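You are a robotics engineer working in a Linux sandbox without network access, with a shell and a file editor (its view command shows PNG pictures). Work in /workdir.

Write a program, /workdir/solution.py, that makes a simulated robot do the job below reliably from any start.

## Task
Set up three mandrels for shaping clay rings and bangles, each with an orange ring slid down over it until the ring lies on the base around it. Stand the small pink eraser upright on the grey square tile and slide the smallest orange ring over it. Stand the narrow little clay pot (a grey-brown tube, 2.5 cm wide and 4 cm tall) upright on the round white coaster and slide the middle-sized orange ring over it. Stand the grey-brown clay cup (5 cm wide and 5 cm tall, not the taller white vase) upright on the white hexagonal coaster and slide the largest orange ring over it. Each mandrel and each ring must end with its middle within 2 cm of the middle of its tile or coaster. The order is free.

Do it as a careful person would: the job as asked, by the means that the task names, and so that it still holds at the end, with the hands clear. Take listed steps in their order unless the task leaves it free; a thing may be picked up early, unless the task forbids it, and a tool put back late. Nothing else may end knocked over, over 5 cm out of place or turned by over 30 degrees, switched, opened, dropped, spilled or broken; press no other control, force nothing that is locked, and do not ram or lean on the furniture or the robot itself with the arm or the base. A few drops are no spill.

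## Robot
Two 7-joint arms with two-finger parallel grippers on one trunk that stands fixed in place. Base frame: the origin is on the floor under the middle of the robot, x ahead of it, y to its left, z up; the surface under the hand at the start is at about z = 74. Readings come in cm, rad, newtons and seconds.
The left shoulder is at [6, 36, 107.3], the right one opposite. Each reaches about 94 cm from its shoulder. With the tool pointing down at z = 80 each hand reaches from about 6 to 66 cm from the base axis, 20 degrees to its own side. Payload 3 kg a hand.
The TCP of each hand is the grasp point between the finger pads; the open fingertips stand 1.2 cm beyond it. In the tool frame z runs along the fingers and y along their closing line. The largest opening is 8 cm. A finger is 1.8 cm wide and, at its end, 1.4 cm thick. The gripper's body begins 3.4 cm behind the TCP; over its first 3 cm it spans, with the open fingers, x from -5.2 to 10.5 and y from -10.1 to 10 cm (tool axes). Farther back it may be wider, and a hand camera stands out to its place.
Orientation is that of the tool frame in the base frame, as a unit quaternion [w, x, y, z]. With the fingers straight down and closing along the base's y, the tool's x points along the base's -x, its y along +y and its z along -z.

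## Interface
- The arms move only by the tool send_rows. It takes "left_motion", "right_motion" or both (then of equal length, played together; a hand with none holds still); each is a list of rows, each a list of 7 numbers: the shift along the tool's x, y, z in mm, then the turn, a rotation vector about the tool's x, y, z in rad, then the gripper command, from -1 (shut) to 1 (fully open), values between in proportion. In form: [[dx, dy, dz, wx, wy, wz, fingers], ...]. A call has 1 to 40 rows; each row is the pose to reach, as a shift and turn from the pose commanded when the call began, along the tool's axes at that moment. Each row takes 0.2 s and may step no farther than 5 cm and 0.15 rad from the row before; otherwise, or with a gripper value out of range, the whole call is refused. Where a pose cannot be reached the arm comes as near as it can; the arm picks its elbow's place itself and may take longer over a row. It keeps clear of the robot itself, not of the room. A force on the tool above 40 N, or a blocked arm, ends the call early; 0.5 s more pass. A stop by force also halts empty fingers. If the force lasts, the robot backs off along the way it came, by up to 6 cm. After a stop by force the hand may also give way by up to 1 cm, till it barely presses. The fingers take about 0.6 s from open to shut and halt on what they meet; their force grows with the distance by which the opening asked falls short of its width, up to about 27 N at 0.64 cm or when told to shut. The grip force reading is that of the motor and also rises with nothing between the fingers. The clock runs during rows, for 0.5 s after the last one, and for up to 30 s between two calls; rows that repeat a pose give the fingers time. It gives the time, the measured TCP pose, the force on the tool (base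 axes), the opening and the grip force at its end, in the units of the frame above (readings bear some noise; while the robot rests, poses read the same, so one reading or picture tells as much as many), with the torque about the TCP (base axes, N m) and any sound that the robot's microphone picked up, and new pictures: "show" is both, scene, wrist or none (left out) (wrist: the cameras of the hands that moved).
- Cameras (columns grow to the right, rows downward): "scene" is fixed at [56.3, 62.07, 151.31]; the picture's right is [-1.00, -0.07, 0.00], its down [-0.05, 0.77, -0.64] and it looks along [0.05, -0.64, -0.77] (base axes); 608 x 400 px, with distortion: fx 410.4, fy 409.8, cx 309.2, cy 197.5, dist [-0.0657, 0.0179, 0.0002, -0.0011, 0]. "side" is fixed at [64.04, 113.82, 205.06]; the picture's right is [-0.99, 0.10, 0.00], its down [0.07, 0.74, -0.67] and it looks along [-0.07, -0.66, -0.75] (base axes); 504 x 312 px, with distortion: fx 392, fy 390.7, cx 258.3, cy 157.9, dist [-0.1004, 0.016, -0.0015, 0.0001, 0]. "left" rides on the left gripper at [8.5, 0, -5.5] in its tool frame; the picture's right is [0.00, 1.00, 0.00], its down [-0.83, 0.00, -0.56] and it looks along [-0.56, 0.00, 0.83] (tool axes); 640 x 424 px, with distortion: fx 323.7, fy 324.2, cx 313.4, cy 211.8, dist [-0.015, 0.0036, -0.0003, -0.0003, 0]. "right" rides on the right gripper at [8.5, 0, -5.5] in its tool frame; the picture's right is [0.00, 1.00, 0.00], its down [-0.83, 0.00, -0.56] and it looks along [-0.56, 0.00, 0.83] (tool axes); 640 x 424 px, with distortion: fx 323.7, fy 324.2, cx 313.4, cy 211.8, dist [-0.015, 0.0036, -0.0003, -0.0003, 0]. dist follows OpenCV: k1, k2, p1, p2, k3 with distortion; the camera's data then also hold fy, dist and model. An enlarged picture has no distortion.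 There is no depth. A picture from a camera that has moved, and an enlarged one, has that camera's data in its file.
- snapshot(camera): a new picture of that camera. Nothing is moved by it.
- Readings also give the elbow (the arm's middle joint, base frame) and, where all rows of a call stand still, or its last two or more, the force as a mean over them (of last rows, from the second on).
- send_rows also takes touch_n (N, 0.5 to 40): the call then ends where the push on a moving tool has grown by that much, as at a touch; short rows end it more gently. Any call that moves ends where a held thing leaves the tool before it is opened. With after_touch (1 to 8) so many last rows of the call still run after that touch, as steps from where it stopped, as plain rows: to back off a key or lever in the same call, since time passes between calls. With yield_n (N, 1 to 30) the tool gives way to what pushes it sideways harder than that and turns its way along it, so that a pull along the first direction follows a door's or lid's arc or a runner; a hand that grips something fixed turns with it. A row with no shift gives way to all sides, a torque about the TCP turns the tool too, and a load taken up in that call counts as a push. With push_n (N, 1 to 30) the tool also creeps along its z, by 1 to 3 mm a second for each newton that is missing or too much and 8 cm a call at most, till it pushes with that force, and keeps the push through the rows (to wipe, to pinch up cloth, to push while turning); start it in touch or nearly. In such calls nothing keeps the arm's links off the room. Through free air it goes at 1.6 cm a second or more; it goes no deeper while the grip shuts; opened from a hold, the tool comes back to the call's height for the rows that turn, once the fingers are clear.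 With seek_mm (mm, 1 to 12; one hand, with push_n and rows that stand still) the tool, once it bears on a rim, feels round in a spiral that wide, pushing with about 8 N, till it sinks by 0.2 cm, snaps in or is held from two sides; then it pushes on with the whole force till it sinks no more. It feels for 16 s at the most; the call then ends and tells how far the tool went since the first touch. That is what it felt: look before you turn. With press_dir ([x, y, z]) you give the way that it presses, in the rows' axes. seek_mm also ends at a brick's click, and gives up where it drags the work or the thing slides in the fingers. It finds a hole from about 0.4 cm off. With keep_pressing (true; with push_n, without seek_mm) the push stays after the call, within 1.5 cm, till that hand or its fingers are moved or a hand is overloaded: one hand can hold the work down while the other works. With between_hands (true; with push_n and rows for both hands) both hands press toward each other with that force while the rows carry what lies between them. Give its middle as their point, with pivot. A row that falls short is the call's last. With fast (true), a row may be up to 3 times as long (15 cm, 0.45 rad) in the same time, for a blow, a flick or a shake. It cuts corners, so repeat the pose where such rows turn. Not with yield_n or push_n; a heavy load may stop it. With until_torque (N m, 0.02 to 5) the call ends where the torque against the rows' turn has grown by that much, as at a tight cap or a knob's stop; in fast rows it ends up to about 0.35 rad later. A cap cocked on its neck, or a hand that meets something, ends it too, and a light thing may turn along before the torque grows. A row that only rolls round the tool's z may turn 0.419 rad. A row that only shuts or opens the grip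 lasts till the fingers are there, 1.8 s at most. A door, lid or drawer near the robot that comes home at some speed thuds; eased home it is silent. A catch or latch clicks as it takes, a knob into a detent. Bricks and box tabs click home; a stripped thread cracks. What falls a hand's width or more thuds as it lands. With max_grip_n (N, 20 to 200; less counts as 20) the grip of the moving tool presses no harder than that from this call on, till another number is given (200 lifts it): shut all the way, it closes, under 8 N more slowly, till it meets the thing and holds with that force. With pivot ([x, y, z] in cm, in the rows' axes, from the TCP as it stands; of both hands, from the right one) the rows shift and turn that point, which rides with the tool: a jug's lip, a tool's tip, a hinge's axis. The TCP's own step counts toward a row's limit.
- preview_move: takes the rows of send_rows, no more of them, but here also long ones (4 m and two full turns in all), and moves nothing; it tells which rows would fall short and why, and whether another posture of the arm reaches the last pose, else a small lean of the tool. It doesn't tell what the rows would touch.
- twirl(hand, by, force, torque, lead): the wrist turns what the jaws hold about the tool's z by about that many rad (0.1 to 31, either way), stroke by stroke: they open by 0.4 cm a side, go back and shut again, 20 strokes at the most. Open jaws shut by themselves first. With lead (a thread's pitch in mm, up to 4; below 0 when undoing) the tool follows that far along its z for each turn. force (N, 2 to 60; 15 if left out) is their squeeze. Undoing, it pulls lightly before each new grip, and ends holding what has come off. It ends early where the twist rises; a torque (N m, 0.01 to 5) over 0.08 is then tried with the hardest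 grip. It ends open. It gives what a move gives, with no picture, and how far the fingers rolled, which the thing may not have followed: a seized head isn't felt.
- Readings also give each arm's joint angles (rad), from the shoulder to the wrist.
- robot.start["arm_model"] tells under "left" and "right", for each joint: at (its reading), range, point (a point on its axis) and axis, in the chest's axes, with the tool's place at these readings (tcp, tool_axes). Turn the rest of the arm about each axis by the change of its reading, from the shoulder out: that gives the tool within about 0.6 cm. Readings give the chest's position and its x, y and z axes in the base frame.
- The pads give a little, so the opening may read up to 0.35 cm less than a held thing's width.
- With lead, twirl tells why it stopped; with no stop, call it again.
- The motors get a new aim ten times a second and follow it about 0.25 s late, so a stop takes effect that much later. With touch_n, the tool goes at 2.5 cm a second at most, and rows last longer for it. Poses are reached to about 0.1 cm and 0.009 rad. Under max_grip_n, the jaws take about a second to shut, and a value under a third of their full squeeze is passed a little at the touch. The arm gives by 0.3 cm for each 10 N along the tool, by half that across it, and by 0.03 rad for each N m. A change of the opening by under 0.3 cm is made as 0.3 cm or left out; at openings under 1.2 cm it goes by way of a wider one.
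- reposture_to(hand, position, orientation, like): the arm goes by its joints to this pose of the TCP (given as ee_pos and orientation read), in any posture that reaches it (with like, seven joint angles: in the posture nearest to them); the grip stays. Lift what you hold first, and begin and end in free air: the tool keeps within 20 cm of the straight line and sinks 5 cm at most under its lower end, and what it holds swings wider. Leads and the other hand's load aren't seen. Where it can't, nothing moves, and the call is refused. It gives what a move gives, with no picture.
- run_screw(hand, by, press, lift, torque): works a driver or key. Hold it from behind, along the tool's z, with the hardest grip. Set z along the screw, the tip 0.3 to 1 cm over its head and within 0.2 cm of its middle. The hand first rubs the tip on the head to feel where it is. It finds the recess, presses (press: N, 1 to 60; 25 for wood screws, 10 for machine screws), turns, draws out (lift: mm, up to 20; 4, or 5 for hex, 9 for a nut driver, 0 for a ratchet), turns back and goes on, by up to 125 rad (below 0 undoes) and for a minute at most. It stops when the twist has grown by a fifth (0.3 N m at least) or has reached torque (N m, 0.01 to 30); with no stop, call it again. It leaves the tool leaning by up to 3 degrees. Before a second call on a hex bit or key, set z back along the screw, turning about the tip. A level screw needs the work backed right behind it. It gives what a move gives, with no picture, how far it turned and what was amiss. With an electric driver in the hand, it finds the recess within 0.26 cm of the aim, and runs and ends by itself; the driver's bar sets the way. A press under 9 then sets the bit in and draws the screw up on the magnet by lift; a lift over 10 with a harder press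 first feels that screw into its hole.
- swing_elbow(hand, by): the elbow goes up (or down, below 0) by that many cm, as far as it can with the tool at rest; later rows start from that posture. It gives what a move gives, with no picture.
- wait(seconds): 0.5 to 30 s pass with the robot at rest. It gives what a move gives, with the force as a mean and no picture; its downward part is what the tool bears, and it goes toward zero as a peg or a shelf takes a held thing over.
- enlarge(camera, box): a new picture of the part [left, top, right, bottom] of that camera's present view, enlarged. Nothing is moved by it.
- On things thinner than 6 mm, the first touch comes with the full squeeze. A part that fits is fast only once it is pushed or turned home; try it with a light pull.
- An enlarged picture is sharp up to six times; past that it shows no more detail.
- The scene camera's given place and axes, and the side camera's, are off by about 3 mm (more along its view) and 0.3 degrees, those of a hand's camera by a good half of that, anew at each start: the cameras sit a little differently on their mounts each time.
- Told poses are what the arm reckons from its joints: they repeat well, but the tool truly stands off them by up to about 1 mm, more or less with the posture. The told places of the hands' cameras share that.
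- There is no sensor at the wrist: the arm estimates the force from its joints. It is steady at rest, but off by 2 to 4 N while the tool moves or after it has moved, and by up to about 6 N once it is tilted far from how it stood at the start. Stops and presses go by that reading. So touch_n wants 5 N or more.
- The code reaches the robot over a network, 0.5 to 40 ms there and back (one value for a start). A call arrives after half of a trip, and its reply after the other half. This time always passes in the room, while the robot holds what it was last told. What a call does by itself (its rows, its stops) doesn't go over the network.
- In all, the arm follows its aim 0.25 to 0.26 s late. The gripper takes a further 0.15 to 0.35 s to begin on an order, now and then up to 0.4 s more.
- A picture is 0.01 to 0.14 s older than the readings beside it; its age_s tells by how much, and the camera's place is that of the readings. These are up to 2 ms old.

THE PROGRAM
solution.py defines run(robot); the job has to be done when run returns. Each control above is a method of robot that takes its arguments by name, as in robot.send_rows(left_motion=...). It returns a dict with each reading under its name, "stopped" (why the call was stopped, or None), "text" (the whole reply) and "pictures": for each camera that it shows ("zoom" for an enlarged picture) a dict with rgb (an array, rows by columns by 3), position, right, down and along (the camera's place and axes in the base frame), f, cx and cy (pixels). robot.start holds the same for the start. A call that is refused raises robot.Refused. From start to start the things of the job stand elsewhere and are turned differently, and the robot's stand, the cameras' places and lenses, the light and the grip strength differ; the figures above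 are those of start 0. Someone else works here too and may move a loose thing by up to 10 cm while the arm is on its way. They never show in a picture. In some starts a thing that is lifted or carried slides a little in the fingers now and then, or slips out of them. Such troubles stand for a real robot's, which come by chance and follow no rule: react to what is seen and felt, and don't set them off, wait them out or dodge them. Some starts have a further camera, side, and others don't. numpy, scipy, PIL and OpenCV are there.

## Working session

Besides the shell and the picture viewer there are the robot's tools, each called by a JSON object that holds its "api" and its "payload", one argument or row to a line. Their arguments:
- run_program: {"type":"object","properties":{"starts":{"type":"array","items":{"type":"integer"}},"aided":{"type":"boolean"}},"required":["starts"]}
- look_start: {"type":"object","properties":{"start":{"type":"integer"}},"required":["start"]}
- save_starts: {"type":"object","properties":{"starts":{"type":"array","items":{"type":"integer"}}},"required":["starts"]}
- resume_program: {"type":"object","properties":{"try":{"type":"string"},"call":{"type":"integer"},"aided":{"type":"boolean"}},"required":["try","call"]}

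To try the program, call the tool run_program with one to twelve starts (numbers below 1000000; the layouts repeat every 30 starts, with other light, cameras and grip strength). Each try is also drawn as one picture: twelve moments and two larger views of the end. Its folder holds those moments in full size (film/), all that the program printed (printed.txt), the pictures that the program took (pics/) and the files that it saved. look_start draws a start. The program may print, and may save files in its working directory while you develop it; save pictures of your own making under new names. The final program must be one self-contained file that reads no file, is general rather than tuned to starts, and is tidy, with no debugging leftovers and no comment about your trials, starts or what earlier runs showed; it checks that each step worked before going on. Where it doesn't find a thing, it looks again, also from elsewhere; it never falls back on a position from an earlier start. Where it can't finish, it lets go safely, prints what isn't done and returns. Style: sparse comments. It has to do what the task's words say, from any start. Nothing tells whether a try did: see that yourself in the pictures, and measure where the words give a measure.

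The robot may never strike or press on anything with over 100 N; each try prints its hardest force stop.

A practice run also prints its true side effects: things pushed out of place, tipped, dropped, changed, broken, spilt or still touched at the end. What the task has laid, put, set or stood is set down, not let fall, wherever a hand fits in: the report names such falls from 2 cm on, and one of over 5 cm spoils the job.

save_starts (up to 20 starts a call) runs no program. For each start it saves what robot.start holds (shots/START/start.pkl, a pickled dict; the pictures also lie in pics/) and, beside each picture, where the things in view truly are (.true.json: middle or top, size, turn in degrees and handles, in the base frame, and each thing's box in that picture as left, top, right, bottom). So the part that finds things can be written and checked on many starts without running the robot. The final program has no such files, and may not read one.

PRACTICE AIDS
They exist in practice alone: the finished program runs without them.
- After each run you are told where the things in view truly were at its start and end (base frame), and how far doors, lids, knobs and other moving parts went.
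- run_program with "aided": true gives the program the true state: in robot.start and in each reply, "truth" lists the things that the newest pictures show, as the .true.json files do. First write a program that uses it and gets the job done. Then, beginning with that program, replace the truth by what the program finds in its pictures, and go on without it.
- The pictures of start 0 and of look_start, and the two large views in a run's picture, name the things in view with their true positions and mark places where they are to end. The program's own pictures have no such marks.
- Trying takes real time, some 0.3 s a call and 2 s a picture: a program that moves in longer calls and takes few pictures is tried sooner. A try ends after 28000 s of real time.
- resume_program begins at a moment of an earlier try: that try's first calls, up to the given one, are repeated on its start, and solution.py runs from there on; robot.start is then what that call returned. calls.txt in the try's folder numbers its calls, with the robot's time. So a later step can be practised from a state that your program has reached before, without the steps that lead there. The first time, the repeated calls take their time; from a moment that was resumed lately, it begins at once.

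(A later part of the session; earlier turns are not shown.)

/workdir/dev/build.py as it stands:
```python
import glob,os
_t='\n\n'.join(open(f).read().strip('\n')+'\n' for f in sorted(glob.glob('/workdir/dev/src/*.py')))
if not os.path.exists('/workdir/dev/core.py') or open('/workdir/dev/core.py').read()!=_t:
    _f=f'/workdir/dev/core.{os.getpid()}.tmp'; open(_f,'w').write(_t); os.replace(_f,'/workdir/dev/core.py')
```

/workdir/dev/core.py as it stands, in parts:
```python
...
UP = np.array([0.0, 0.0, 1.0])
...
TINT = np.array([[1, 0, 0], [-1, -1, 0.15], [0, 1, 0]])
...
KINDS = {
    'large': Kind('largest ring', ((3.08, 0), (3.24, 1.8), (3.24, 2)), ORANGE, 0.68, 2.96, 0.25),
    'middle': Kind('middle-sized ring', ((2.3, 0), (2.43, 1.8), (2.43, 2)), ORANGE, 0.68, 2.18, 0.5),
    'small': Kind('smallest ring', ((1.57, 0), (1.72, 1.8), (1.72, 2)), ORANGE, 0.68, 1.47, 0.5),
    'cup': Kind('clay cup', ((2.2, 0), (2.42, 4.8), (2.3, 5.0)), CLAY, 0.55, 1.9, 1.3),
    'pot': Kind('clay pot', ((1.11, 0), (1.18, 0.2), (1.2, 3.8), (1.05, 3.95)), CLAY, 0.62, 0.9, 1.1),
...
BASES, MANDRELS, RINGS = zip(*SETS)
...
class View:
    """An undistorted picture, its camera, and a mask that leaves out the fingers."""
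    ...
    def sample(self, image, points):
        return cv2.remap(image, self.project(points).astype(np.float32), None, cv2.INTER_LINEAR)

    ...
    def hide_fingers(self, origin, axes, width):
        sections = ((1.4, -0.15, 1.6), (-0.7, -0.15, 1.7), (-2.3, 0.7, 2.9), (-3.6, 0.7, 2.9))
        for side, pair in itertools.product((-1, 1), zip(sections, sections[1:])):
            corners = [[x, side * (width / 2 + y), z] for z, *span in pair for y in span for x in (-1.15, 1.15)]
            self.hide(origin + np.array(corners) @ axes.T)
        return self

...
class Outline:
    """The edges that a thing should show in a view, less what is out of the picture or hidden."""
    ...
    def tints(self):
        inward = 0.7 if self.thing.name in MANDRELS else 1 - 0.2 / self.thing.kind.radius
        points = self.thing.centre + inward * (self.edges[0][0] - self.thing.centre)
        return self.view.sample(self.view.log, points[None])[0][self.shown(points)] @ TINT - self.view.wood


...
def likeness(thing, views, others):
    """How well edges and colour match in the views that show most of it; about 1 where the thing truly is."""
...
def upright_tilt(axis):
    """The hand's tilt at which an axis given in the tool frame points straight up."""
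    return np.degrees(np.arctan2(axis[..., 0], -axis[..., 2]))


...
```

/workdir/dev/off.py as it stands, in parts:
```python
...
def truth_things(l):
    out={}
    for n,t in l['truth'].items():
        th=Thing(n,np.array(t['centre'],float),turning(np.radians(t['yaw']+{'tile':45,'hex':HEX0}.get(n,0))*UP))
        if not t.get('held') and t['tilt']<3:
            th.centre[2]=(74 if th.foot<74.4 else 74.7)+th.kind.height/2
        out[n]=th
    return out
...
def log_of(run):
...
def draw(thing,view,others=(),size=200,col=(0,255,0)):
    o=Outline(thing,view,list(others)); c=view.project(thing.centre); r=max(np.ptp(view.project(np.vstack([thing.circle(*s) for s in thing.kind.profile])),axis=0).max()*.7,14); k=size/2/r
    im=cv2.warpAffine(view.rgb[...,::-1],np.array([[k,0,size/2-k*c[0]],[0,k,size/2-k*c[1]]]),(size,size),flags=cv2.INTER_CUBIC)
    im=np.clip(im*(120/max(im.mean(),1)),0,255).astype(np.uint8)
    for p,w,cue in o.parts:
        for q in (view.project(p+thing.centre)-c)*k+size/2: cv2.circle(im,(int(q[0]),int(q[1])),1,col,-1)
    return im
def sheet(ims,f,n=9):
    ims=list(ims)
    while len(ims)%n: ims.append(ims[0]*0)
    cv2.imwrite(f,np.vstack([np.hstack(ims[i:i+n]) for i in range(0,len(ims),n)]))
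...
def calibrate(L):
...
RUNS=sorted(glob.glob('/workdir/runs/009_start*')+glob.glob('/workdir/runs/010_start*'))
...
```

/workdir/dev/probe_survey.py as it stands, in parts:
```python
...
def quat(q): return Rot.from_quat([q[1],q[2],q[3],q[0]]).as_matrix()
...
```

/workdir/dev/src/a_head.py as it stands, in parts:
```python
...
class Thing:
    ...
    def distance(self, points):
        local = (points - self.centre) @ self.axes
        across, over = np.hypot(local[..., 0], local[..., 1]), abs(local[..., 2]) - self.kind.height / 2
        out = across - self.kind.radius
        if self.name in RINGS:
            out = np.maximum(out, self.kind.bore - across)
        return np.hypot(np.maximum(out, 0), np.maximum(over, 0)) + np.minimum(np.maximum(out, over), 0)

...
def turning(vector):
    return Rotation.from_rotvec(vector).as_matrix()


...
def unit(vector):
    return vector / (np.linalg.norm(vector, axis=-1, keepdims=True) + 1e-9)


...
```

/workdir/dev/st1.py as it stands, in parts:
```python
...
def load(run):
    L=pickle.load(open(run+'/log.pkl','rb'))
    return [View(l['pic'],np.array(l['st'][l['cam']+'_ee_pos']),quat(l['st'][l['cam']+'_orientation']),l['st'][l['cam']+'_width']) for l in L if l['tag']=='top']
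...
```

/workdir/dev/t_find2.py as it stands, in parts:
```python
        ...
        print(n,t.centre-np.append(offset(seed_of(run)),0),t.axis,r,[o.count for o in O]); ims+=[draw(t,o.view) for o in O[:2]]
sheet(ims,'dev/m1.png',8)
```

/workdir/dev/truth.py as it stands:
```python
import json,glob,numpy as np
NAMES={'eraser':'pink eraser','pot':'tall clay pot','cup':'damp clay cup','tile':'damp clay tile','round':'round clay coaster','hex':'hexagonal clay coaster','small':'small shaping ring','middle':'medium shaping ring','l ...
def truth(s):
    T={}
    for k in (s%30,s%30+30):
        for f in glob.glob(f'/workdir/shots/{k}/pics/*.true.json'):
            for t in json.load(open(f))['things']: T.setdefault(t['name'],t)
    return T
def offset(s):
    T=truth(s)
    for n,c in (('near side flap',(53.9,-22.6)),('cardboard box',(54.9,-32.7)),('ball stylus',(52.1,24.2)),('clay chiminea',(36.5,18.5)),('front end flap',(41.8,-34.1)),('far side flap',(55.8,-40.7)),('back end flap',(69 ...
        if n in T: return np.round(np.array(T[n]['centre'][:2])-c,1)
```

```bash
cd /workdir && cat > dev/lg.py <<'E'
import sys,re
for f in sys.argv[1:]:
    print('==',f)
    for l in open(f+'/log.txt'):
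        l=l.rstrip(); m=re.search(r'ERR \[(.*?)\] tilt (\d+)/([\d.]+)',l); k=re.search(r'like (-?[\d.]+)',l)
        if m and 'MISS' not in l:
            e=[float(x) for x in m[1].split(',')]
            if (max(map(abs,e))<.4 or 'stale' in l) and abs(float(m[2])-float(m[3]))<8 and float(k[1])>.6: continue
        if 'outlook' in l or 'inspect' in l and 'FLAP' not in l: continue
        print(re.sub(r'\s+',' ',l).replace(', ',',')[:190])
E
python3 dev/lg.py runs/014_start34 runs/014_start35 runs/014_start40
```

```text
== runs/014_start34
[0 0s] > survey
[31 30s] > pick eraser left [36.99,-19.92,75.88,30.0,-17.0] aside 0 cost 4.5
[37 73s] load [0.47,0.01,0.49] up -20 w 1.44 like 0.45 ERR [-0.37,-0.24,0.02] tilt 3/1
[38 74s] > put goal(tile,None,[0.0,0.0]) left [70.7,-5.6,76.58,70.0,-11.88] aside 0 cost 78.5
[41 83s] FLAP near side flap 78.0 119.7 put ('left',[70.68,-5.55,81.1],[-2.122,-1.251,2.374,0.993,0.576,1.161,1.649])
[41 83s] load [0.47,0.01,0.49] up -20 w 1.44 like 0.00 ERR [-0.15,-0.38,0.12] tilt 8/5
[42 85s] send_rows put {'touch_n': 9} stopped in row 4 (left hand): the force on the tool changed by as much as was asked; the commanded pose now lies on the row's line,as far along as the t
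[42 85s] PRINT Trying again: the hand met something on its way down.
[43 86s] > look_round [70.77,-5.71,76.58,70.0,-11.88]
[45 90s] FLAP near side flap 119.7 130.0 look_round ('left',[67.76,-5.71,85.07],[-2.103,-0.937,2.477,1.461,1.117,0.946,1.497])
[49 94s] > put goal(tile,None,[0.0,0.0]) left [70.3,-6.11,76.78,-60.0,-7.11] aside 0 cost 6.7
[52 102s] load [-0.31,0.07,1.0] up -13 w 1.44 like 0.97 ERR [0.3,-0.4,-0.33] tilt 6/10
[60 110s] > pick small left [78.1,16.53,75.85,20.0,-9.0] aside 0 cost 4.9
[66 121s] > put goal(tile,eraser,[0.0,0.0]) left [70.24,-5.46,76.6,-60.0,-8.74] aside 0 cost 1.2
[76 135s] > pick pot left [49.83,15.06,77.2,-30.0,0.0] aside 0 cost 0.3
[82 146s] > put goal(round,None,[0.0,0.0]) left [63.13,5.42,77.75,-40.0,2.88] aside 0 cost 0.2
[83 149s] send_rows put {} stopped in row 12 (left hand): the held thing left the tool; the commanded pose is now the measured one
[83 149s] PRINT Trying again: the hand was stopped on its way.
[83 149s] > look_round [63.13,5.51,82.3,-39.66,3.26]
[89 154s] > pick pot right [61.79,7.04,77.9,40.0,0.0] aside 0 cost 1.7
[98 176s] > put goal(round,None,[0.0,0.0]) right [63.16,5.63,77.8,40.0,3.16] aside 0 cost 0.1
[104 184s] send_rows put {'touch_n': 9} stopped in row 3 (right hand): the force on the tool changed by as much as was asked; the commanded pose now lies on the row's line,as far along as th
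[108 186s] > pick middle left [75.97,22.91,75.85,-10.0,0.0] aside 0 cost 1.1
[117 208s] > put goal(round,pot,[0.0,0.0]) left [63.13,5.43,76.58,40.0,0.08] aside 0 cost 0.4
[123 219s] send_rows put {'touch_n': 9} stopped in row 6 (left hand): the force on the tool changed by as much as was asked; the commanded pose now lies on the row's line,as far along as the
[127 222s] > pick cup left [40.9,-6.03,78.05,-40.0,-9.0] aside 0 cost 0.3
[133 235s] > put goal(hex,None,[0.0,0.0]) left [76.09,6.37,78.87,-30.0,-8.42] aside 0 cost 0.6
[135 240s] load [-0.29,0.2,2.08] up -11 w 4.71 like 0.54 ERR [0.55,-0.13,-0.51] tilt 2/1
[137 242s] load [-0.39,0.22,2.21] up -13 w 4.71 like 0.54 ERR [0.65,-0.19,-0.66] tilt 4/1
[140 245s] load [-0.38,0.18,2.21] up -12 w 4.71 like 0.60 ERR [0.65,-0.23,-0.68] tilt 4/1
[143 248s] > pick large left [73.9,31.91,76.1,0.0,-9.0] aside 0 cost 0.9
[149 259s] > put goal(hex,cup,[0.0,0.0]) left [75.7,7.35,76.88,-30.0,-8.89] aside 0 cost 0.6
[153 265s] find cup 1 cup@[75.78,7.38,77.2] like 0.47 ERR [-0.02,-0.02,-0.0] tilt 0/0
[155 270s] send_rows put {'touch_n': 9} stopped in row 8 (left hand): the force on the tool changed by as much as was asked; the commanded pose now lies on the row's line,as far along as the
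[165 283s] find hex 1 None MISS like 0.71 ERR [-0.01,0.02,0.05] tilt 0/0
[165 283s] PRINT Trying again: the hexagonal coaster needs a closer look.
[165 283s] > look_round [76.39,6.32,74.35]
[171 288s] find large 3 large@[75.75,7.27,75.0] like 0.88 ERR [-0.05,-0.03,-0.7] tilt 0/1
[171 288s] find cup 3 cup@[75.88,7.3,76.5] like 0.65 ERR [0.08,-0.1,-0.7] tilt 0/0
[171 288s] find hex 3 None MISS
[171 288s] > survey
[204 329s] find large 18 large@[75.78,7.37,75.0] like 0.73 ERR [-0.02,0.07,-0.7] tilt 0/1
[204 329s] find cup 18 cup@[75.85,7.47,76.5] like 1.03 ERR [0.05,0.07,-0.7] tilt 0/0
[204 329s] find hex 18 None MISS
[204 329s] > survey
[235 390s] find large 18 large@[75.78,7.33,75.0] like 0.72 ERR [-0.02,0.03,-0.7] tilt 0/1
[235 390s] find cup 18 cup@[75.83,7.44,76.5] like 1.02 ERR [0.03,0.04,-0.7] tilt 0/0
[235 390s] find hex 18 None MISS
[235 390s] > leave
[235 390s] PRINT Not done: the clay cup on the hexagonal coaster with the largest ring round it.
[235 390s] END
== runs/014_start35
[0 0s] > survey
[31 30s] find tile 18 tile@[56.9,-13.71,74.35] like 0.88 ERR [-0.4,-0.11,0.05] tilt 0/0
[31 30s] > pick eraser left [68.08,-12.65,75.9,20.0,-9.0] aside 0 cost 7.6
[37 74s] load [0.08,-0.04,0.79] up -11 w 1.41 like 0.55 ERR [-0.08,-0.01,-0.16] tilt 2/0
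[38 75s] > put goal(tile,None,[0.0,0.0]) left [56.93,-13.64,76.69,-80.0,-10.99] aside 3 cost 2.3
[40 81s] load [-0.29,-0.08,1.12] up -16 w 1.41 like 0.82 ERR [-0.04,-0.48,-0.35] tilt 5/3
[42 84s] load [-0.4,-0.02,1.16] up -17 w 1.41 like 0.85 ERR [0.0,-0.49,-0.42] tilt 6/2
[45 87s] load [-0.54,-0.01,1.29] up -15 w 1.41 like 0.76 ERR [0.13,-0.7,-0.53] tilt 4/3
[48 91s] > pick small left [68.06,10.36,75.83,-10.0,-17.0] aside 0 cost 1.4
[54 102s] > put goal(tile,eraser,[0.0,0.0]) left [57.12,-12.76,76.52,-70.0,-17.39] aside 0 cost 1.1
[60 112s] send_rows put {'touch_n': 9} stopped in row 5 (left hand): the force on the tool changed by as much as was asked; the commanded pose now lies on the row's line,as far along as the 
[64 116s] > pick pot right [28.16,19.92,77.2,130.0,0.0] aside 0 cost 2.7
[73 138s] > put goal(round,None,[0.0,0.0]) right [52.89,0.6,77.85,40.0,0.34] aside 0 cost 0.0
[79 149s] send_rows put {'touch_n': 9} stopped in row 3 (right hand): the force on the tool changed by as much as was asked; the commanded pose now lies on the row's line,as far along as the
[83 152s] > pick middle left [66.22,19.3,75.85,-10.0,0.0] aside 0 cost 3.1
[91 172s] > put goal(round,pot,[0.0,0.0]) left [52.85,0.49,76.63,-40.0,-0.11] aside 0 cost 0.0
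[95 179s] find pot 1 None MISS like 0.33 ERR [-0.09,-0.0,-0.03] tilt 0/0
[95 179s] PRINT Trying again: the clay pot is not where it was.
[96 181s] > look_round [52.91,0.5,76.67]
[102 187s] > put goal(round,pot,[0.0,0.0]) left [52.88,0.66,76.81,-120.0,3.44] aside 0 cost 0.3
[106 194s] find pot 1 pot@[53.1,0.55,76.67] like 0.51 ERR [0.1,0.05,-0.03] tilt 0/0
[108 198s] send_rows put {'touch_n': 9} stopped in row 6 (left hand): the force on the tool changed by as much as was asked; the commanded pose now lies on the row's line,as far along as the
[112 202s] > pick cup left [30.79,-10.97,78.05,-40.0,0.0] aside 0 cost 0.2
[118 214s] > put goal(hex,None,[0.0,0.0]) left [62.74,0.14,78.89,-40.0,-0.29] aside 0 cost 0.1
[125 224s] load [-0.38,0.07,2.13] up -5 w 4.69 like 0.64 ERR [0.28,-0.14,-0.6] tilt 4/0
[128 228s] > pick large left [63.94,26.84,76.1,-10.0,0.0] aside 0 cost 0.4
[134 238s] > put goal(hex,cup,[0.0,0.0]) left [62.73,0.17,77.01,-40.0,-0.56] aside 0 cost 0.1
[138 245s] find cup 1 cup@[62.63,0.27,77.2] like 0.60 ERR [-0.17,0.07,-0.0] tilt 0/1
[140 250s] send_rows put {'touch_n': 9} stopped in row 8 (left hand): the force on the tool changed by as much as was asked; the commanded pose now lies on the row's line,as far along as the
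[150 261s] find hex 1 None MISS like 0.84 ERR [-0.04,0.04,0.05] tilt 0/0
[150 261s] PRINT Trying again: the hexagonal coaster needs a closer look.
[150 261s] > look_round [62.96,0.04,74.35]
[156 267s] find large 3 large@[62.76,0.1,75.0] like 0.90 ERR [-0.04,0.0,-0.7] tilt 0/1
[156 267s] find cup 3 cup@[62.79,0.07,76.5] like 0.64 ERR [-0.01,-0.13,-0.7] tilt 0/1
[156 267s] find hex 3 None MISS
[156 267s] > survey
[189 307s] find large 18 large@[62.73,0.11,75.0] like 0.64 ERR [-0.07,0.01,-0.7] tilt 0/1
[189 307s] find cup 18 cup@[62.69,0.21,76.5] like 1.10 ERR [-0.11,0.01,-0.7] tilt 0/1
[189 307s] find tile 18 tile@[56.83,-13.68,74.35] like 0.73 ERR [-0.47,-0.08,0.05] tilt 0/0
[189 307s] > pick large right [62.77,0.01,76.08,110.0,-17.0] aside 0 cost 29.7
[196 351s] > put goal(None,None,[41.7,-7.5]) right [41.53,-7.44,76.26,-10.0,-17.25] aside 0 cost 0.8
[203 363s] send_rows put {'touch_n': 9} stopped in row 3 (right hand): the force on the tool changed by as much as was asked; the commanded pose now lies on the row's line,as far along as th
[207 366s] > pick cup right [62.71,0.16,78.05,110.0,-9.0] aside 0 cost 8.7
[213 385s] > put goal(hex,None,[-0.28,0.28]) right [62.64,0.38,78.91,80.0,-11.89] aside 3 cost 17.9
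[217 392s] find hex 1 None MISS like 0.21 ERR [0.0,-0.31,0.05] tilt 0/0
[217 392s] PRINT Trying again: the hexagonal coaster is not where it was.
[218 394s] > look_round [63.0,-0.31,74.35]
[224 400s] > put goal(hex,None,[-0.28,0.28]) right [62.76,0.29,78.96,-60.0,-4.0] aside 3 cost 19.8
[227 410s] load [0.0,-0.04,1.88] up -11 w 4.62 like 0.52 ERR [-0.06,-0.03,-0.32] tilt 7/5
[229 414s] load [-0.08,-0.08,1.97] up -11 w 4.62 like 0.55 ERR [-0.03,-0.13,-0.46] tilt 8/5
[232 416s] load [-0.07,-0.08,1.94] up -11 w 4.62 like 0.52 ERR [-0.0,-0.16,-0.4] tilt 7/5
[235 420s] find cup 1 cup@[62.31,0.68,77.2] like 0.48 ERR [-0.19,0.18,-0.0] tilt 0/1
[235 420s] > pick large right [41.85,-7.48,76.04,40.0,34.0] aside 0 cost 1.9
[241 433s] > put goal(hex,cup,[0.0,0.0]) right [62.32,0.39,77.48,-90.0,36.46] aside 0 cost 9.5
[243 439s] find cup 1 cup@[62.48,1.1,77.2] like 0.57 ERR [-0.02,0.6,-0.0] tilt 0/1
[253 452s] find tile 1 tile@[56.56,-13.74,74.35] like 0.82 ERR [-0.74,-0.14,0.05] tilt 0/0
[258 463s] find hex 1 hex@[62.94,-0.46,74.35] like 0.60 ERR [-0.06,-0.46,0.05] tilt 0/0
[258 463s] > leave
[260 470s] END
== runs/014_start40
[0 0s] > survey
[31 29s] find tile 18 None MISS
[31 29s] > survey
[62 90s] find tile 18 None MISS
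[62 90s] > pick pot right [42.89,10.14,77.2,90.0,0.0] aside 0 cost 0.2
[69 134s] > put goal(round,None,[0.0,0.0]) right [53.12,0.56,77.76,40.0,1.78] aside 0 cost 0.0
[75 141s] send_rows put {'touch_n': 9} stopped in row 3 (right hand): the force on the tool changed by as much as was asked; the commanded pose now lies on the row's line,as far along as the
[79 144s] > pick middle left [65.41,15.87,75.85,-20.0,0.0] aside 0 cost 4.2
[88 166s] > put goal(round,pot,[0.0,0.0]) left [53.04,0.34,76.55,-40.0,-0.09] aside 0 cost 0.0
[94 176s] send_rows put {'touch_n': 9} stopped in row 6 (left hand): the force on the tool changed by as much as was asked; the commanded pose now lies on the row's line,as far along as the 
[98 180s] > pick cup left [33.66,-31.93,78.05,-10.0,-9.0] aside 3 cost 10.5
[104 193s] > put goal(hex,None,[0.0,0.0]) left [64.52,0.59,78.83,-30.0,-9.01] aside 0 cost 0.2
[111 206s] send_rows put {'touch_n': 9} stopped in row 3 (left hand): the force on the tool changed by as much as was asked; the commanded pose now lies on the row's line,as far along as the
[115 209s] > pick large left [65.3,24.35,76.1,10.0,0.0] aside 0 cost 0.5
[121 219s] > put goal(hex,cup,[0.0,0.0]) left [64.46,0.59,76.83,-30.0,-0.2] aside 0 cost 0.1
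[125 226s] find cup 1 None MISS like 0.56 ERR [-0.02,0.01,0.0] tilt 0/0
[125 226s] PRINT Trying again: the clay cup is not where it was.
[126 227s] > look_round [64.48,0.51,77.2]
[132 236s] find cup 3 cup@[64.47,0.59,77.2] like 0.55 ERR [-0.03,0.09,0.0] tilt 0/0
[132 236s] find tile 3 None MISS
[132 236s] > put goal(hex,cup,[0.0,0.0]) left [64.36,0.51,76.91,30.0,1.07] aside 0 cost 0.6
[139 252s] send_rows put {'touch_n': 9} stopped in row 7 (left hand): the force on the tool changed by as much as was asked; the commanded pose now lies on the row's line,as far along as the
[143 256s] > survey
[176 294s] find tile 18 None MISS
[176 294s] > survey
[207 354s] find tile 18 None MISS
[212 393s] find hex 1 None MISS like 0.73 ERR [-0.01,0.01,0.05] tilt 0/0
[212 393s] PRINT Trying again: the hexagonal coaster needs a closer look.
[212 393s] > look_round [64.49,0.61,74.35]
[218 399s] find large 3 large@[64.58,0.39,75.0] like 0.86 ERR [0.08,-0.11,-0.7] tilt 0/0
[218 399s] find cup 3 cup@[64.54,0.5,76.5] like 0.66 ERR [0.04,0.0,-0.7] tilt 0/0
[218 399s] find hex 3 None MISS
[218 399s] find tile 3 None MISS
[218 399s] > survey
[251 438s] find large 18 large@[64.68,0.35,75.0] like 0.77 ERR [0.18,-0.15,-0.7] tilt 0/0
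[251 438s] find cup 18 cup@[64.65,0.62,76.5] like 1.17 ERR [0.15,0.12,-0.7] tilt 0/0
[251 438s] find hex 18 None MISS
[251 438s] find tile 18 None MISS
[251 438s] > leave
[251 438s] PRINT Not done: the pink eraser on the square tile with the smallest ring round it.
[251 438s] PRINT Not done: the clay cup on the hexagonal coaster with the largest ring round it.
[251 438s] END
```

```bash
cd /workdir && cp dev/core.py dev/cache/core_v1.py && cat > dev/t_j.py <<'E'
from off import *
run,h=sys.argv[1:3]; M=pickle.load(open(run+'/moves.pkl','rb')); last=None
st=pickle.load(open('shots/0/start.pkl','rb')); print(np.array(st['arm_model'][h]['range']).T)
for n,name,tag,s,kw in M[:int(sys.argv[3])]:
    q=np.array(s[h+'_joint angles'])
    if last is None or abs(q-last).max()>.3:
        a=quat(s[h+'_orientation']); print(n,tag,np.round(s[h+'_ee_pos']),round(np.degrees(np.arctan2(-a[0,1],a[1,1]))),round(upright_tilt(a[2])),q,np.round(s[h+'_elbow'])); last=q
E
python3 dev/t_j.py runs/014_start34 left 90
```

```text
[[-2.86 -1.73 -2.86  0.1  -2.86 -0.58 -3.65]
 [ 2.86  1.73  2.86  3.04  2.86  3.12  2.08]]
1 survey [ 51.  33. 104.] 0 34 [0.04 0.12 0.02 1.97 0.03 1.65 0.05] [ 18.  35. 138.]
7 survey [ 51.   6. 104.] 0 34 [0.29 0.34 0.22 1.67 0.21 1.66 0.48] [ 23.  29. 134.]
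10 survey [ 62.   9. 104.] 0 26 [0.27 0.55 0.17 1.34 0.09 1.67 0.42] [ 28.  28. 130.]
16 survey [ 62.  36. 104.] 0 26 [-0.01  0.36  0.01  1.62 -0.    1.62  0.  ] [ 25.  36. 134.]
19 survey [ 62.  30. 104.] -75 0 [ 0.01  0.08  0.1   2.05 -0.01  1.01 -1.2 ] [ 17.  35. 138.]
20 survey [ 62.  30. 104.] -180 0 [-0.05  0.08  0.16  2.05 -0.02  1.01 -3.02] [ 17.  35. 138.]
21 survey [ 66.  31. 104.] -180 34 [-0.07  0.03  0.13  2.35 -0.25  0.17 -2.85] [ 15.  36. 139.]
24 survey [ 66.  17. 104.] 180 34 [ 0.1   0.1   0.18  2.21 -0.62  0.3  -2.32] [ 17.  33. 138.]
30 survey [ 48.  30. 106.] -90 0 [ 0.1  -0.36  0.04  2.49  0.02  1.01 -1.44] [  2.  36. 140.]
31 survey [ 36.  66. 110.] 0 0 [-0.49 -0.41 -0.27  2.4  -0.12  1.14 -0.69] [  0.  35. 139.]
32 pick [43. 21. 86.] 30 -17 [-1.01 -0.19  1.47  2.82 -0.34  0.19  1.32] [ 10.  27. 138.]
33 pick [ 37. -20.  83.] 30 -17 [-1.4  -0.76  2.47  1.85  0.23  0.71  1.55] [  7.   9. 126.]
40 put [71. -6. 81.] 70 -12 [-2.12 -1.25  2.37  0.99  0.58  1.16  1.65] [ 28.  12. 112.]
44 look_round [68. -6. 85.] 90 22 [-2.1  -0.94  2.48  1.46  1.12  0.95  1.5 ] [ 25.  13. 121.]
50 put [67. -8. 87.] 4 5 [-2.12 -1.05  2.46  1.12  0.67  1.25  0.41] [ 26.  13. 117.]
51 put [70. -6. 81.] -60 -7 [-2.13 -1.11  2.47  1.24  0.82  0.94 -0.85] [ 27.  12. 116.]
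61 pick [78. 17. 83.] 20 -9 [-2.19 -1.17  2.18  1.4   0.98  0.94  0.19] [ 29.  15. 115.]
67 put [70. -6. 83.] -60 -9 [-2.11 -1.07  2.46  1.29  0.84  0.92 -0.88] [ 26.  12. 117.]
77 pick [50. 15. 84.] -30 0 [-1.57 -0.54  2.09  2.39  0.85  0.64 -0.67] [ 13.  16. 132.]
83 put [63.  6. 82.] -40 3 [-1.92 -0.91  2.29  1.72  0.81  0.96 -0.66] [ 22.  12. 122.]
84 look_round [66.  5. 85.] -90 22 [-1.95 -1.01  2.27  1.48  0.42  1.13 -1.25] [ 23.  11. 120.]
86 look_round [60. 11. 85.] -90 22 [-1.79 -0.84  2.21  1.87  0.39  0.96 -1.28] [ 18.  11. 125.]
90 pick [51. 44. 90.] -76 18 [-1.75 -0.5   1.72  2.5   0.3   0.65 -1.6 ] [ 17.  22. 134.]
```

```bash
cd /workdir && cat >> dev/off.py <<'E'
def entry(run,n,L=None):
    L=L or pickle.load(open(run+'/log.pkl','rb'))
    l=[l for l in L if l.get('n')==n][0]; st=l['st']; h=l['cam']; o,a=np.array(st[h+'_ee_pos']),quat(st[h+'_orientation']); l['tool']=(o,a)
    v=View(l['pic'],o+a@l['mount'],l['wood']); v.hide_fingers(o,a,st[h+'_width']); l['view']=v
    return l
def survey_views(run):
    L=pickle.load(open(run+'/log.pkl','rb')); S=L[2:20]
    for l in S:
        k=[k for k in L[20:] if k['cam']==l['cam'] and np.any(k['wood'])]
        if k: l['mount'],l['wood']=k[0]['mount'],k[0]['wood']
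        else: l['wood']=np.median(np.log([k['pic']['rgb'][:300:5,::5]+10. for k in S if k['cam']==l['cam']])@TINT,(0,1,2))
    return [entry(run,l['n'],L)['view'] for l in S],truth_things(S[-1])
E
cat > dev/t_v.py <<'E'
from off import *
ims=[]
for spec in sys.argv[1:]:
    run,n,name=spec.split(':'); run='runs/'+run; l=entry(run,int(n)); T=truth_things(l); oth=[t for k,t in T.items() if k!=name]
    im=draw(T[name],l['view'],oth,400); o=Outline(T[name],l['view'],oth)
    cv2.putText(im,f"{spec} {likeness(T[name],[l['view']],oth):.2f} {np.median(o.tints(),0)}",(2,12),0,.42,(0,255,255),1); ims.append(im)
sheet(ims,'dev/m1.png',4)
E
grep -n "find cup\|load" runs/014_start34/log.txt | tail -12 | cut -c1-100; python3 dev/t_v.py 014_start35:95:pot 014_start40:125:cup 014_start34:153:cup 014_start34:129:cup 014_start34:132:cup 014_start34:135:cup 014_start34:142:cup 014_start34:151:cup 014_start35:217:hex 014_start34:37:eraser 014_start35:42:eraser 014_start35:253:tile
```

```text
88:[140 245s]    load [-0.38, 0.18, 2.21] up -12 w 4.71 like 0.60  ERR [0.65, -0.23, -0.68] tilt 4/1
89:[143 248s]    find cup 1 cup@[75.74, 7.34, 77.2] like 0.86 ERR [-0.06, -0.06, -0.0] tilt 0/0
92:[148 257s]    load [0.14, 0.01, 1.16] up -9 w 6.33 like 0.85  ERR [0.01, 0.04, -0.03] tilt 0/0
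94:[151 263s]    load [0.21, 0.03, 1.11] up -9 w 6.33 like 0.98  ERR [-0.09, 0.07, 0.03] tilt 1/1
95:[151 263s]    find cup 1 cup@[75.74, 7.44, 77.2] like 0.89 ERR [-0.06, 0.04, -0.0] tilt 0/0
96:[153 265s]    load [0.17, 0.01, 1.16] up -9 w 6.33 like 1.00  ERR [-0.02, 0.0, -0.03] tilt 0/0
97:[153 265s]    find cup 1 cup@[75.78, 7.38, 77.2] like 0.47 ERR [-0.02, -0.02, -0.0] tilt 0/0
99:[156 270s]    load [0.15, 0.02, 1.41] up -10 w 6.27 like 1.00  ERR [-0.04, -0.0, -0.15] tilt 1/0
114:[165 283s]    find cup 1 cup@[75.83, 7.42, 77.2] like 0.89 ERR [0.03, 0.02, -0.0] tilt 0/0
122:[171 288s]    find cup 3 cup@[75.88, 7.3, 76.5] like 0.65 ERR [0.08, -0.1, -0.7] tilt 0/0
128:[204 329s]    find cup 18 cup@[75.85, 7.47, 76.5] like 1.03 ERR [0.05, 0.07, -0.7] tilt 0/0
138:[235 390s]    find cup 18 cup@[75.83, 7.44, 76.5] like 1.02 ERR [0.03, 0.04, -0.7] tilt 0/0Traceback (most recent call last):
  File "/workdir/dev/t_v.py", line 4, in <module>
    run,n,name=spec.split(':'); run='runs/'+run; l=entry(run,int(n)); T=truth_things(l); oth=[t for k,t in T.items() if k!=name]
                                                   ~~~~~^^^^^^^^^^^^
  File "/workdir/dev/off.py", line 75, in entry
    l=[l for l in L if l.get('n')==n][0]; st=l['st']; h=l['cam']; o,a=np.array(st[h+'_ee_pos']),quat(st[h+'_orientation']); l['tool']=(o,a)
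      ~~~~~~~~~~~~~~~~~~~~~~~~~~~~~~~^^^
IndexError: list index out of range
```

View /workdir/dev/m1.png

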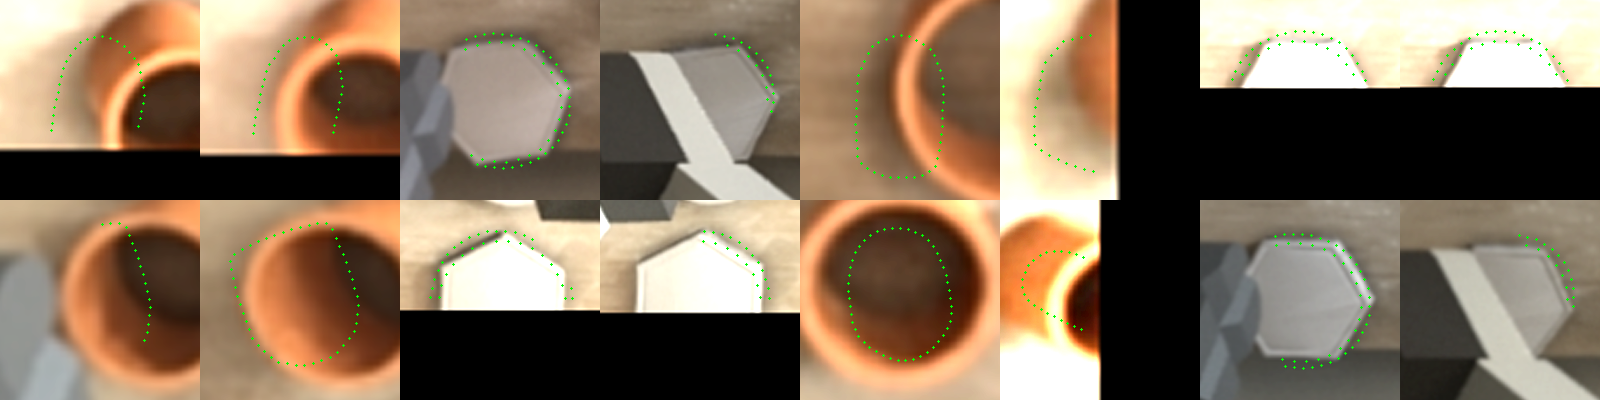

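```bash
cd /workdir && sed -i "s/l=\[l for l in L if l.get('n')==n\]\[0\];/l=[l for l in L if l.get('n',0)<=n][-1];/" dev/off.py && python3 dev/t_v.py 014_start35:95:pot 014_start40:125:cup 014_start34:153:cup 014_start34:130:cup 014_start34:132:cup 014_start34:135:cup 014_start34:143:cup 014_start34:151:cup 014_start35:217:hex 014_start34:37:eraser 014_start35:42:eraser 014_start35:253:tile
```

```text
(no output)
```

View /workdir/dev/m1.png

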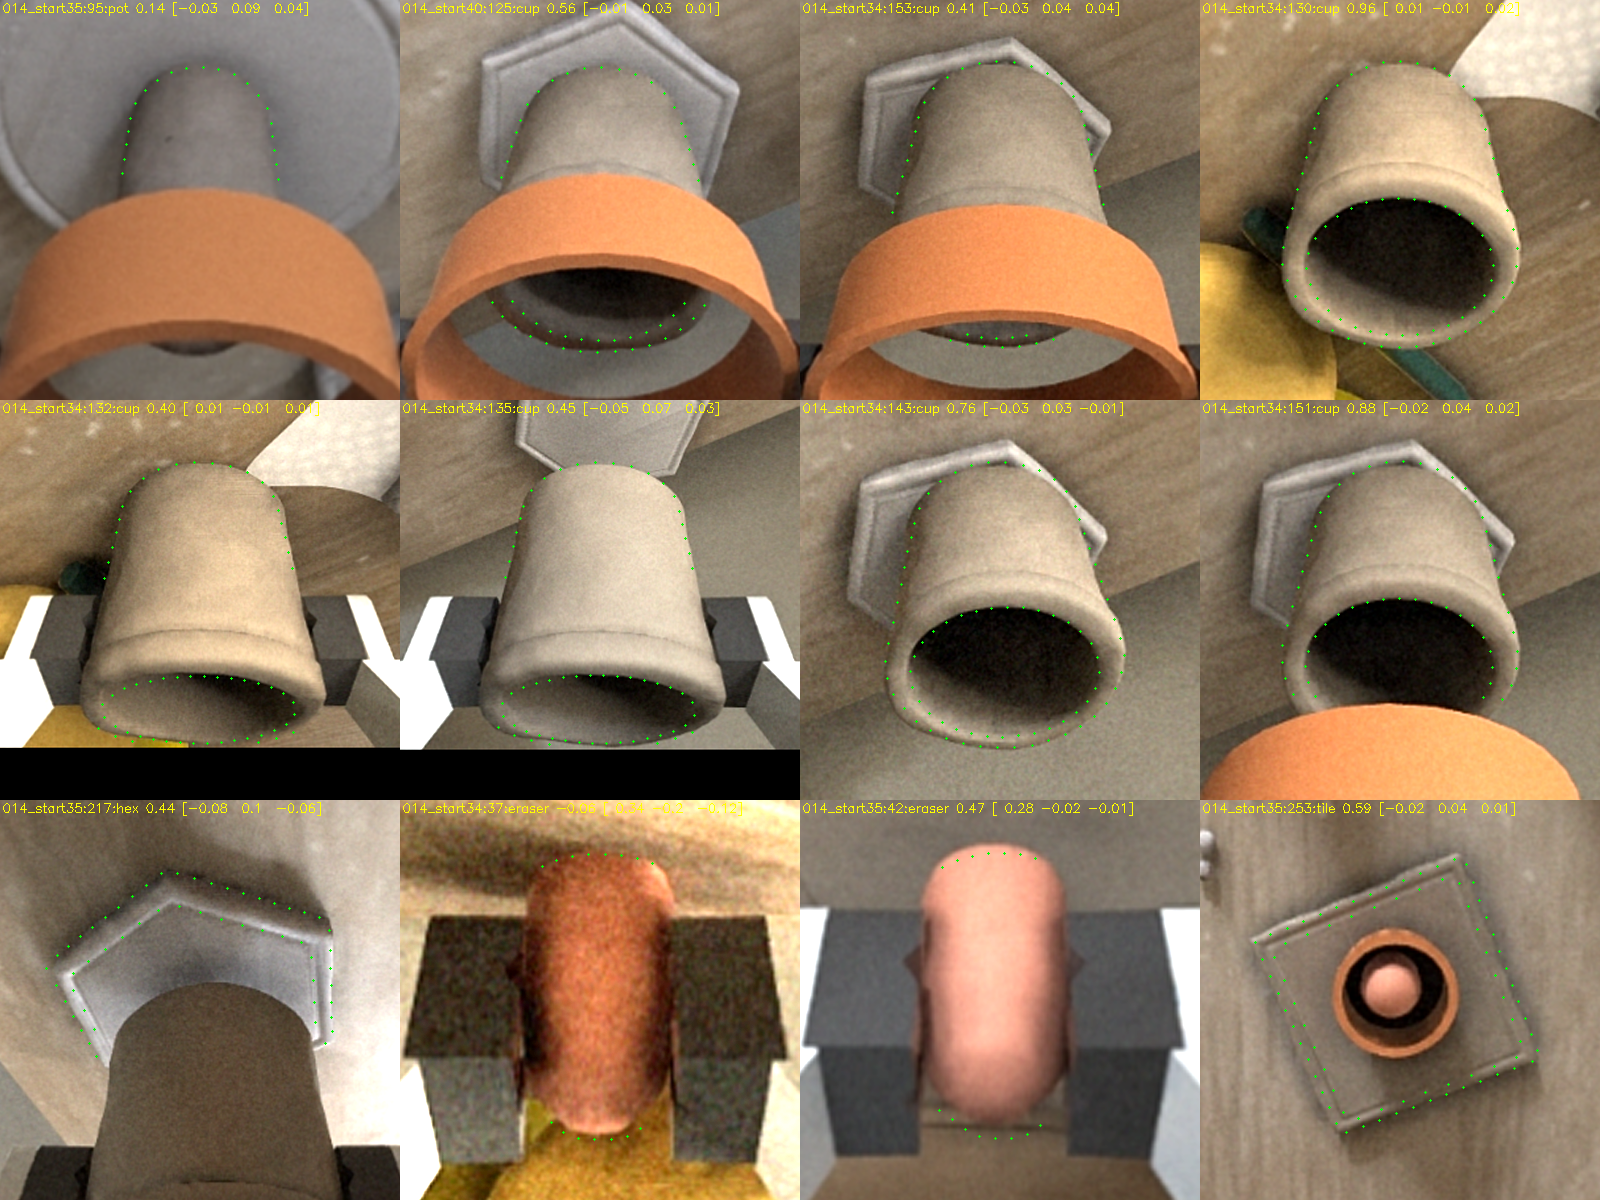

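```bash
cd /workdir && cat > dev/t_tile.py <<'E'
from off import *
acc={}; N=400; cell=.025
for run in RUNS:
    L=calibrate(log_of(run))
    for l in L[20:]:
        T=truth_things(l); v=l['view']
        for n in BASES:
            t=T[n]; d=v.eye-t.centre
            if n in l['fresh'] and d[2]<22 and unit(d)[2]>.75:
                g=(np.indices((N,N)).transpose(1,2,0)-N/2+.5)*cell
                P=t.centre+np.dstack([g,np.full((N,N),.3)])@(t.axes@turning(-np.pi/4*UP*(n=='tile'))).T
                f=v.sample(v.free,P).astype(np.float32); im=v.sample(v.log,P).mean(-1)
                for k,o in T.items():
                    if k not in BASES:
                        for s in(.5,1,2,3,4,5,6,7,8): f*=o.distance(P+unit(v.eye-P)*s)>.4
                e=np.hypot(cv2.Sobel(cv2.GaussianBlur(im,(0,0),1),-1,1,0),cv2.Sobel(cv2.GaussianBlur(im,(0,0),1),-1,0,1)); f=cv2.erode(f,np.ones((9,9)))
                a=acc.setdefault(n,[0,0,0]); a[0]=a[0]+(im-np.median(im[f>0]) if f.any() else 0)*f; a[1]=a[1]+f; a[2]=a[2]+np.minimum(e,.3)*f
    if run==RUNS[0]: print({n:L[19]['truth'][n]['size'] for n in KINDS})
ims=[]
for k in(0,2):
  for n in BASES:
    a=acc[n]; im=a[k]/(a[1]+1e-3); im=np.clip(128+im*250 if k==0 else im*1100,0,255).astype(np.uint8); im=cv2.cvtColor(im,cv2.COLOR_GRAY2BGR)
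    for x in range(0,N,40): cv2.line(im,(x,197),(x,203),(0,0,255)); cv2.line(im,(197,x),(203,x),(0,0,255))
    ims.append(im)
sheet(ims,'dev/m1.png',3)
E
python3 dev/t_tile.py
```

```text
{'large': [6.4, 6.4, 2.0], 'middle': [4.8, 4.8, 2.0], 'small': [3.4, 3.4, 2.0], 'cup': [5.0, 4.9, 5.1], 'pot': [2.5, 2.5, 4.0], 'eraser': [1.7, 1.7, 2.4], 'hex': [7.6, 6.7, 0.7], 'round': [7.6, 7.7, 0.7], 'tile': [6.9, 6.9, 0.7]}
```

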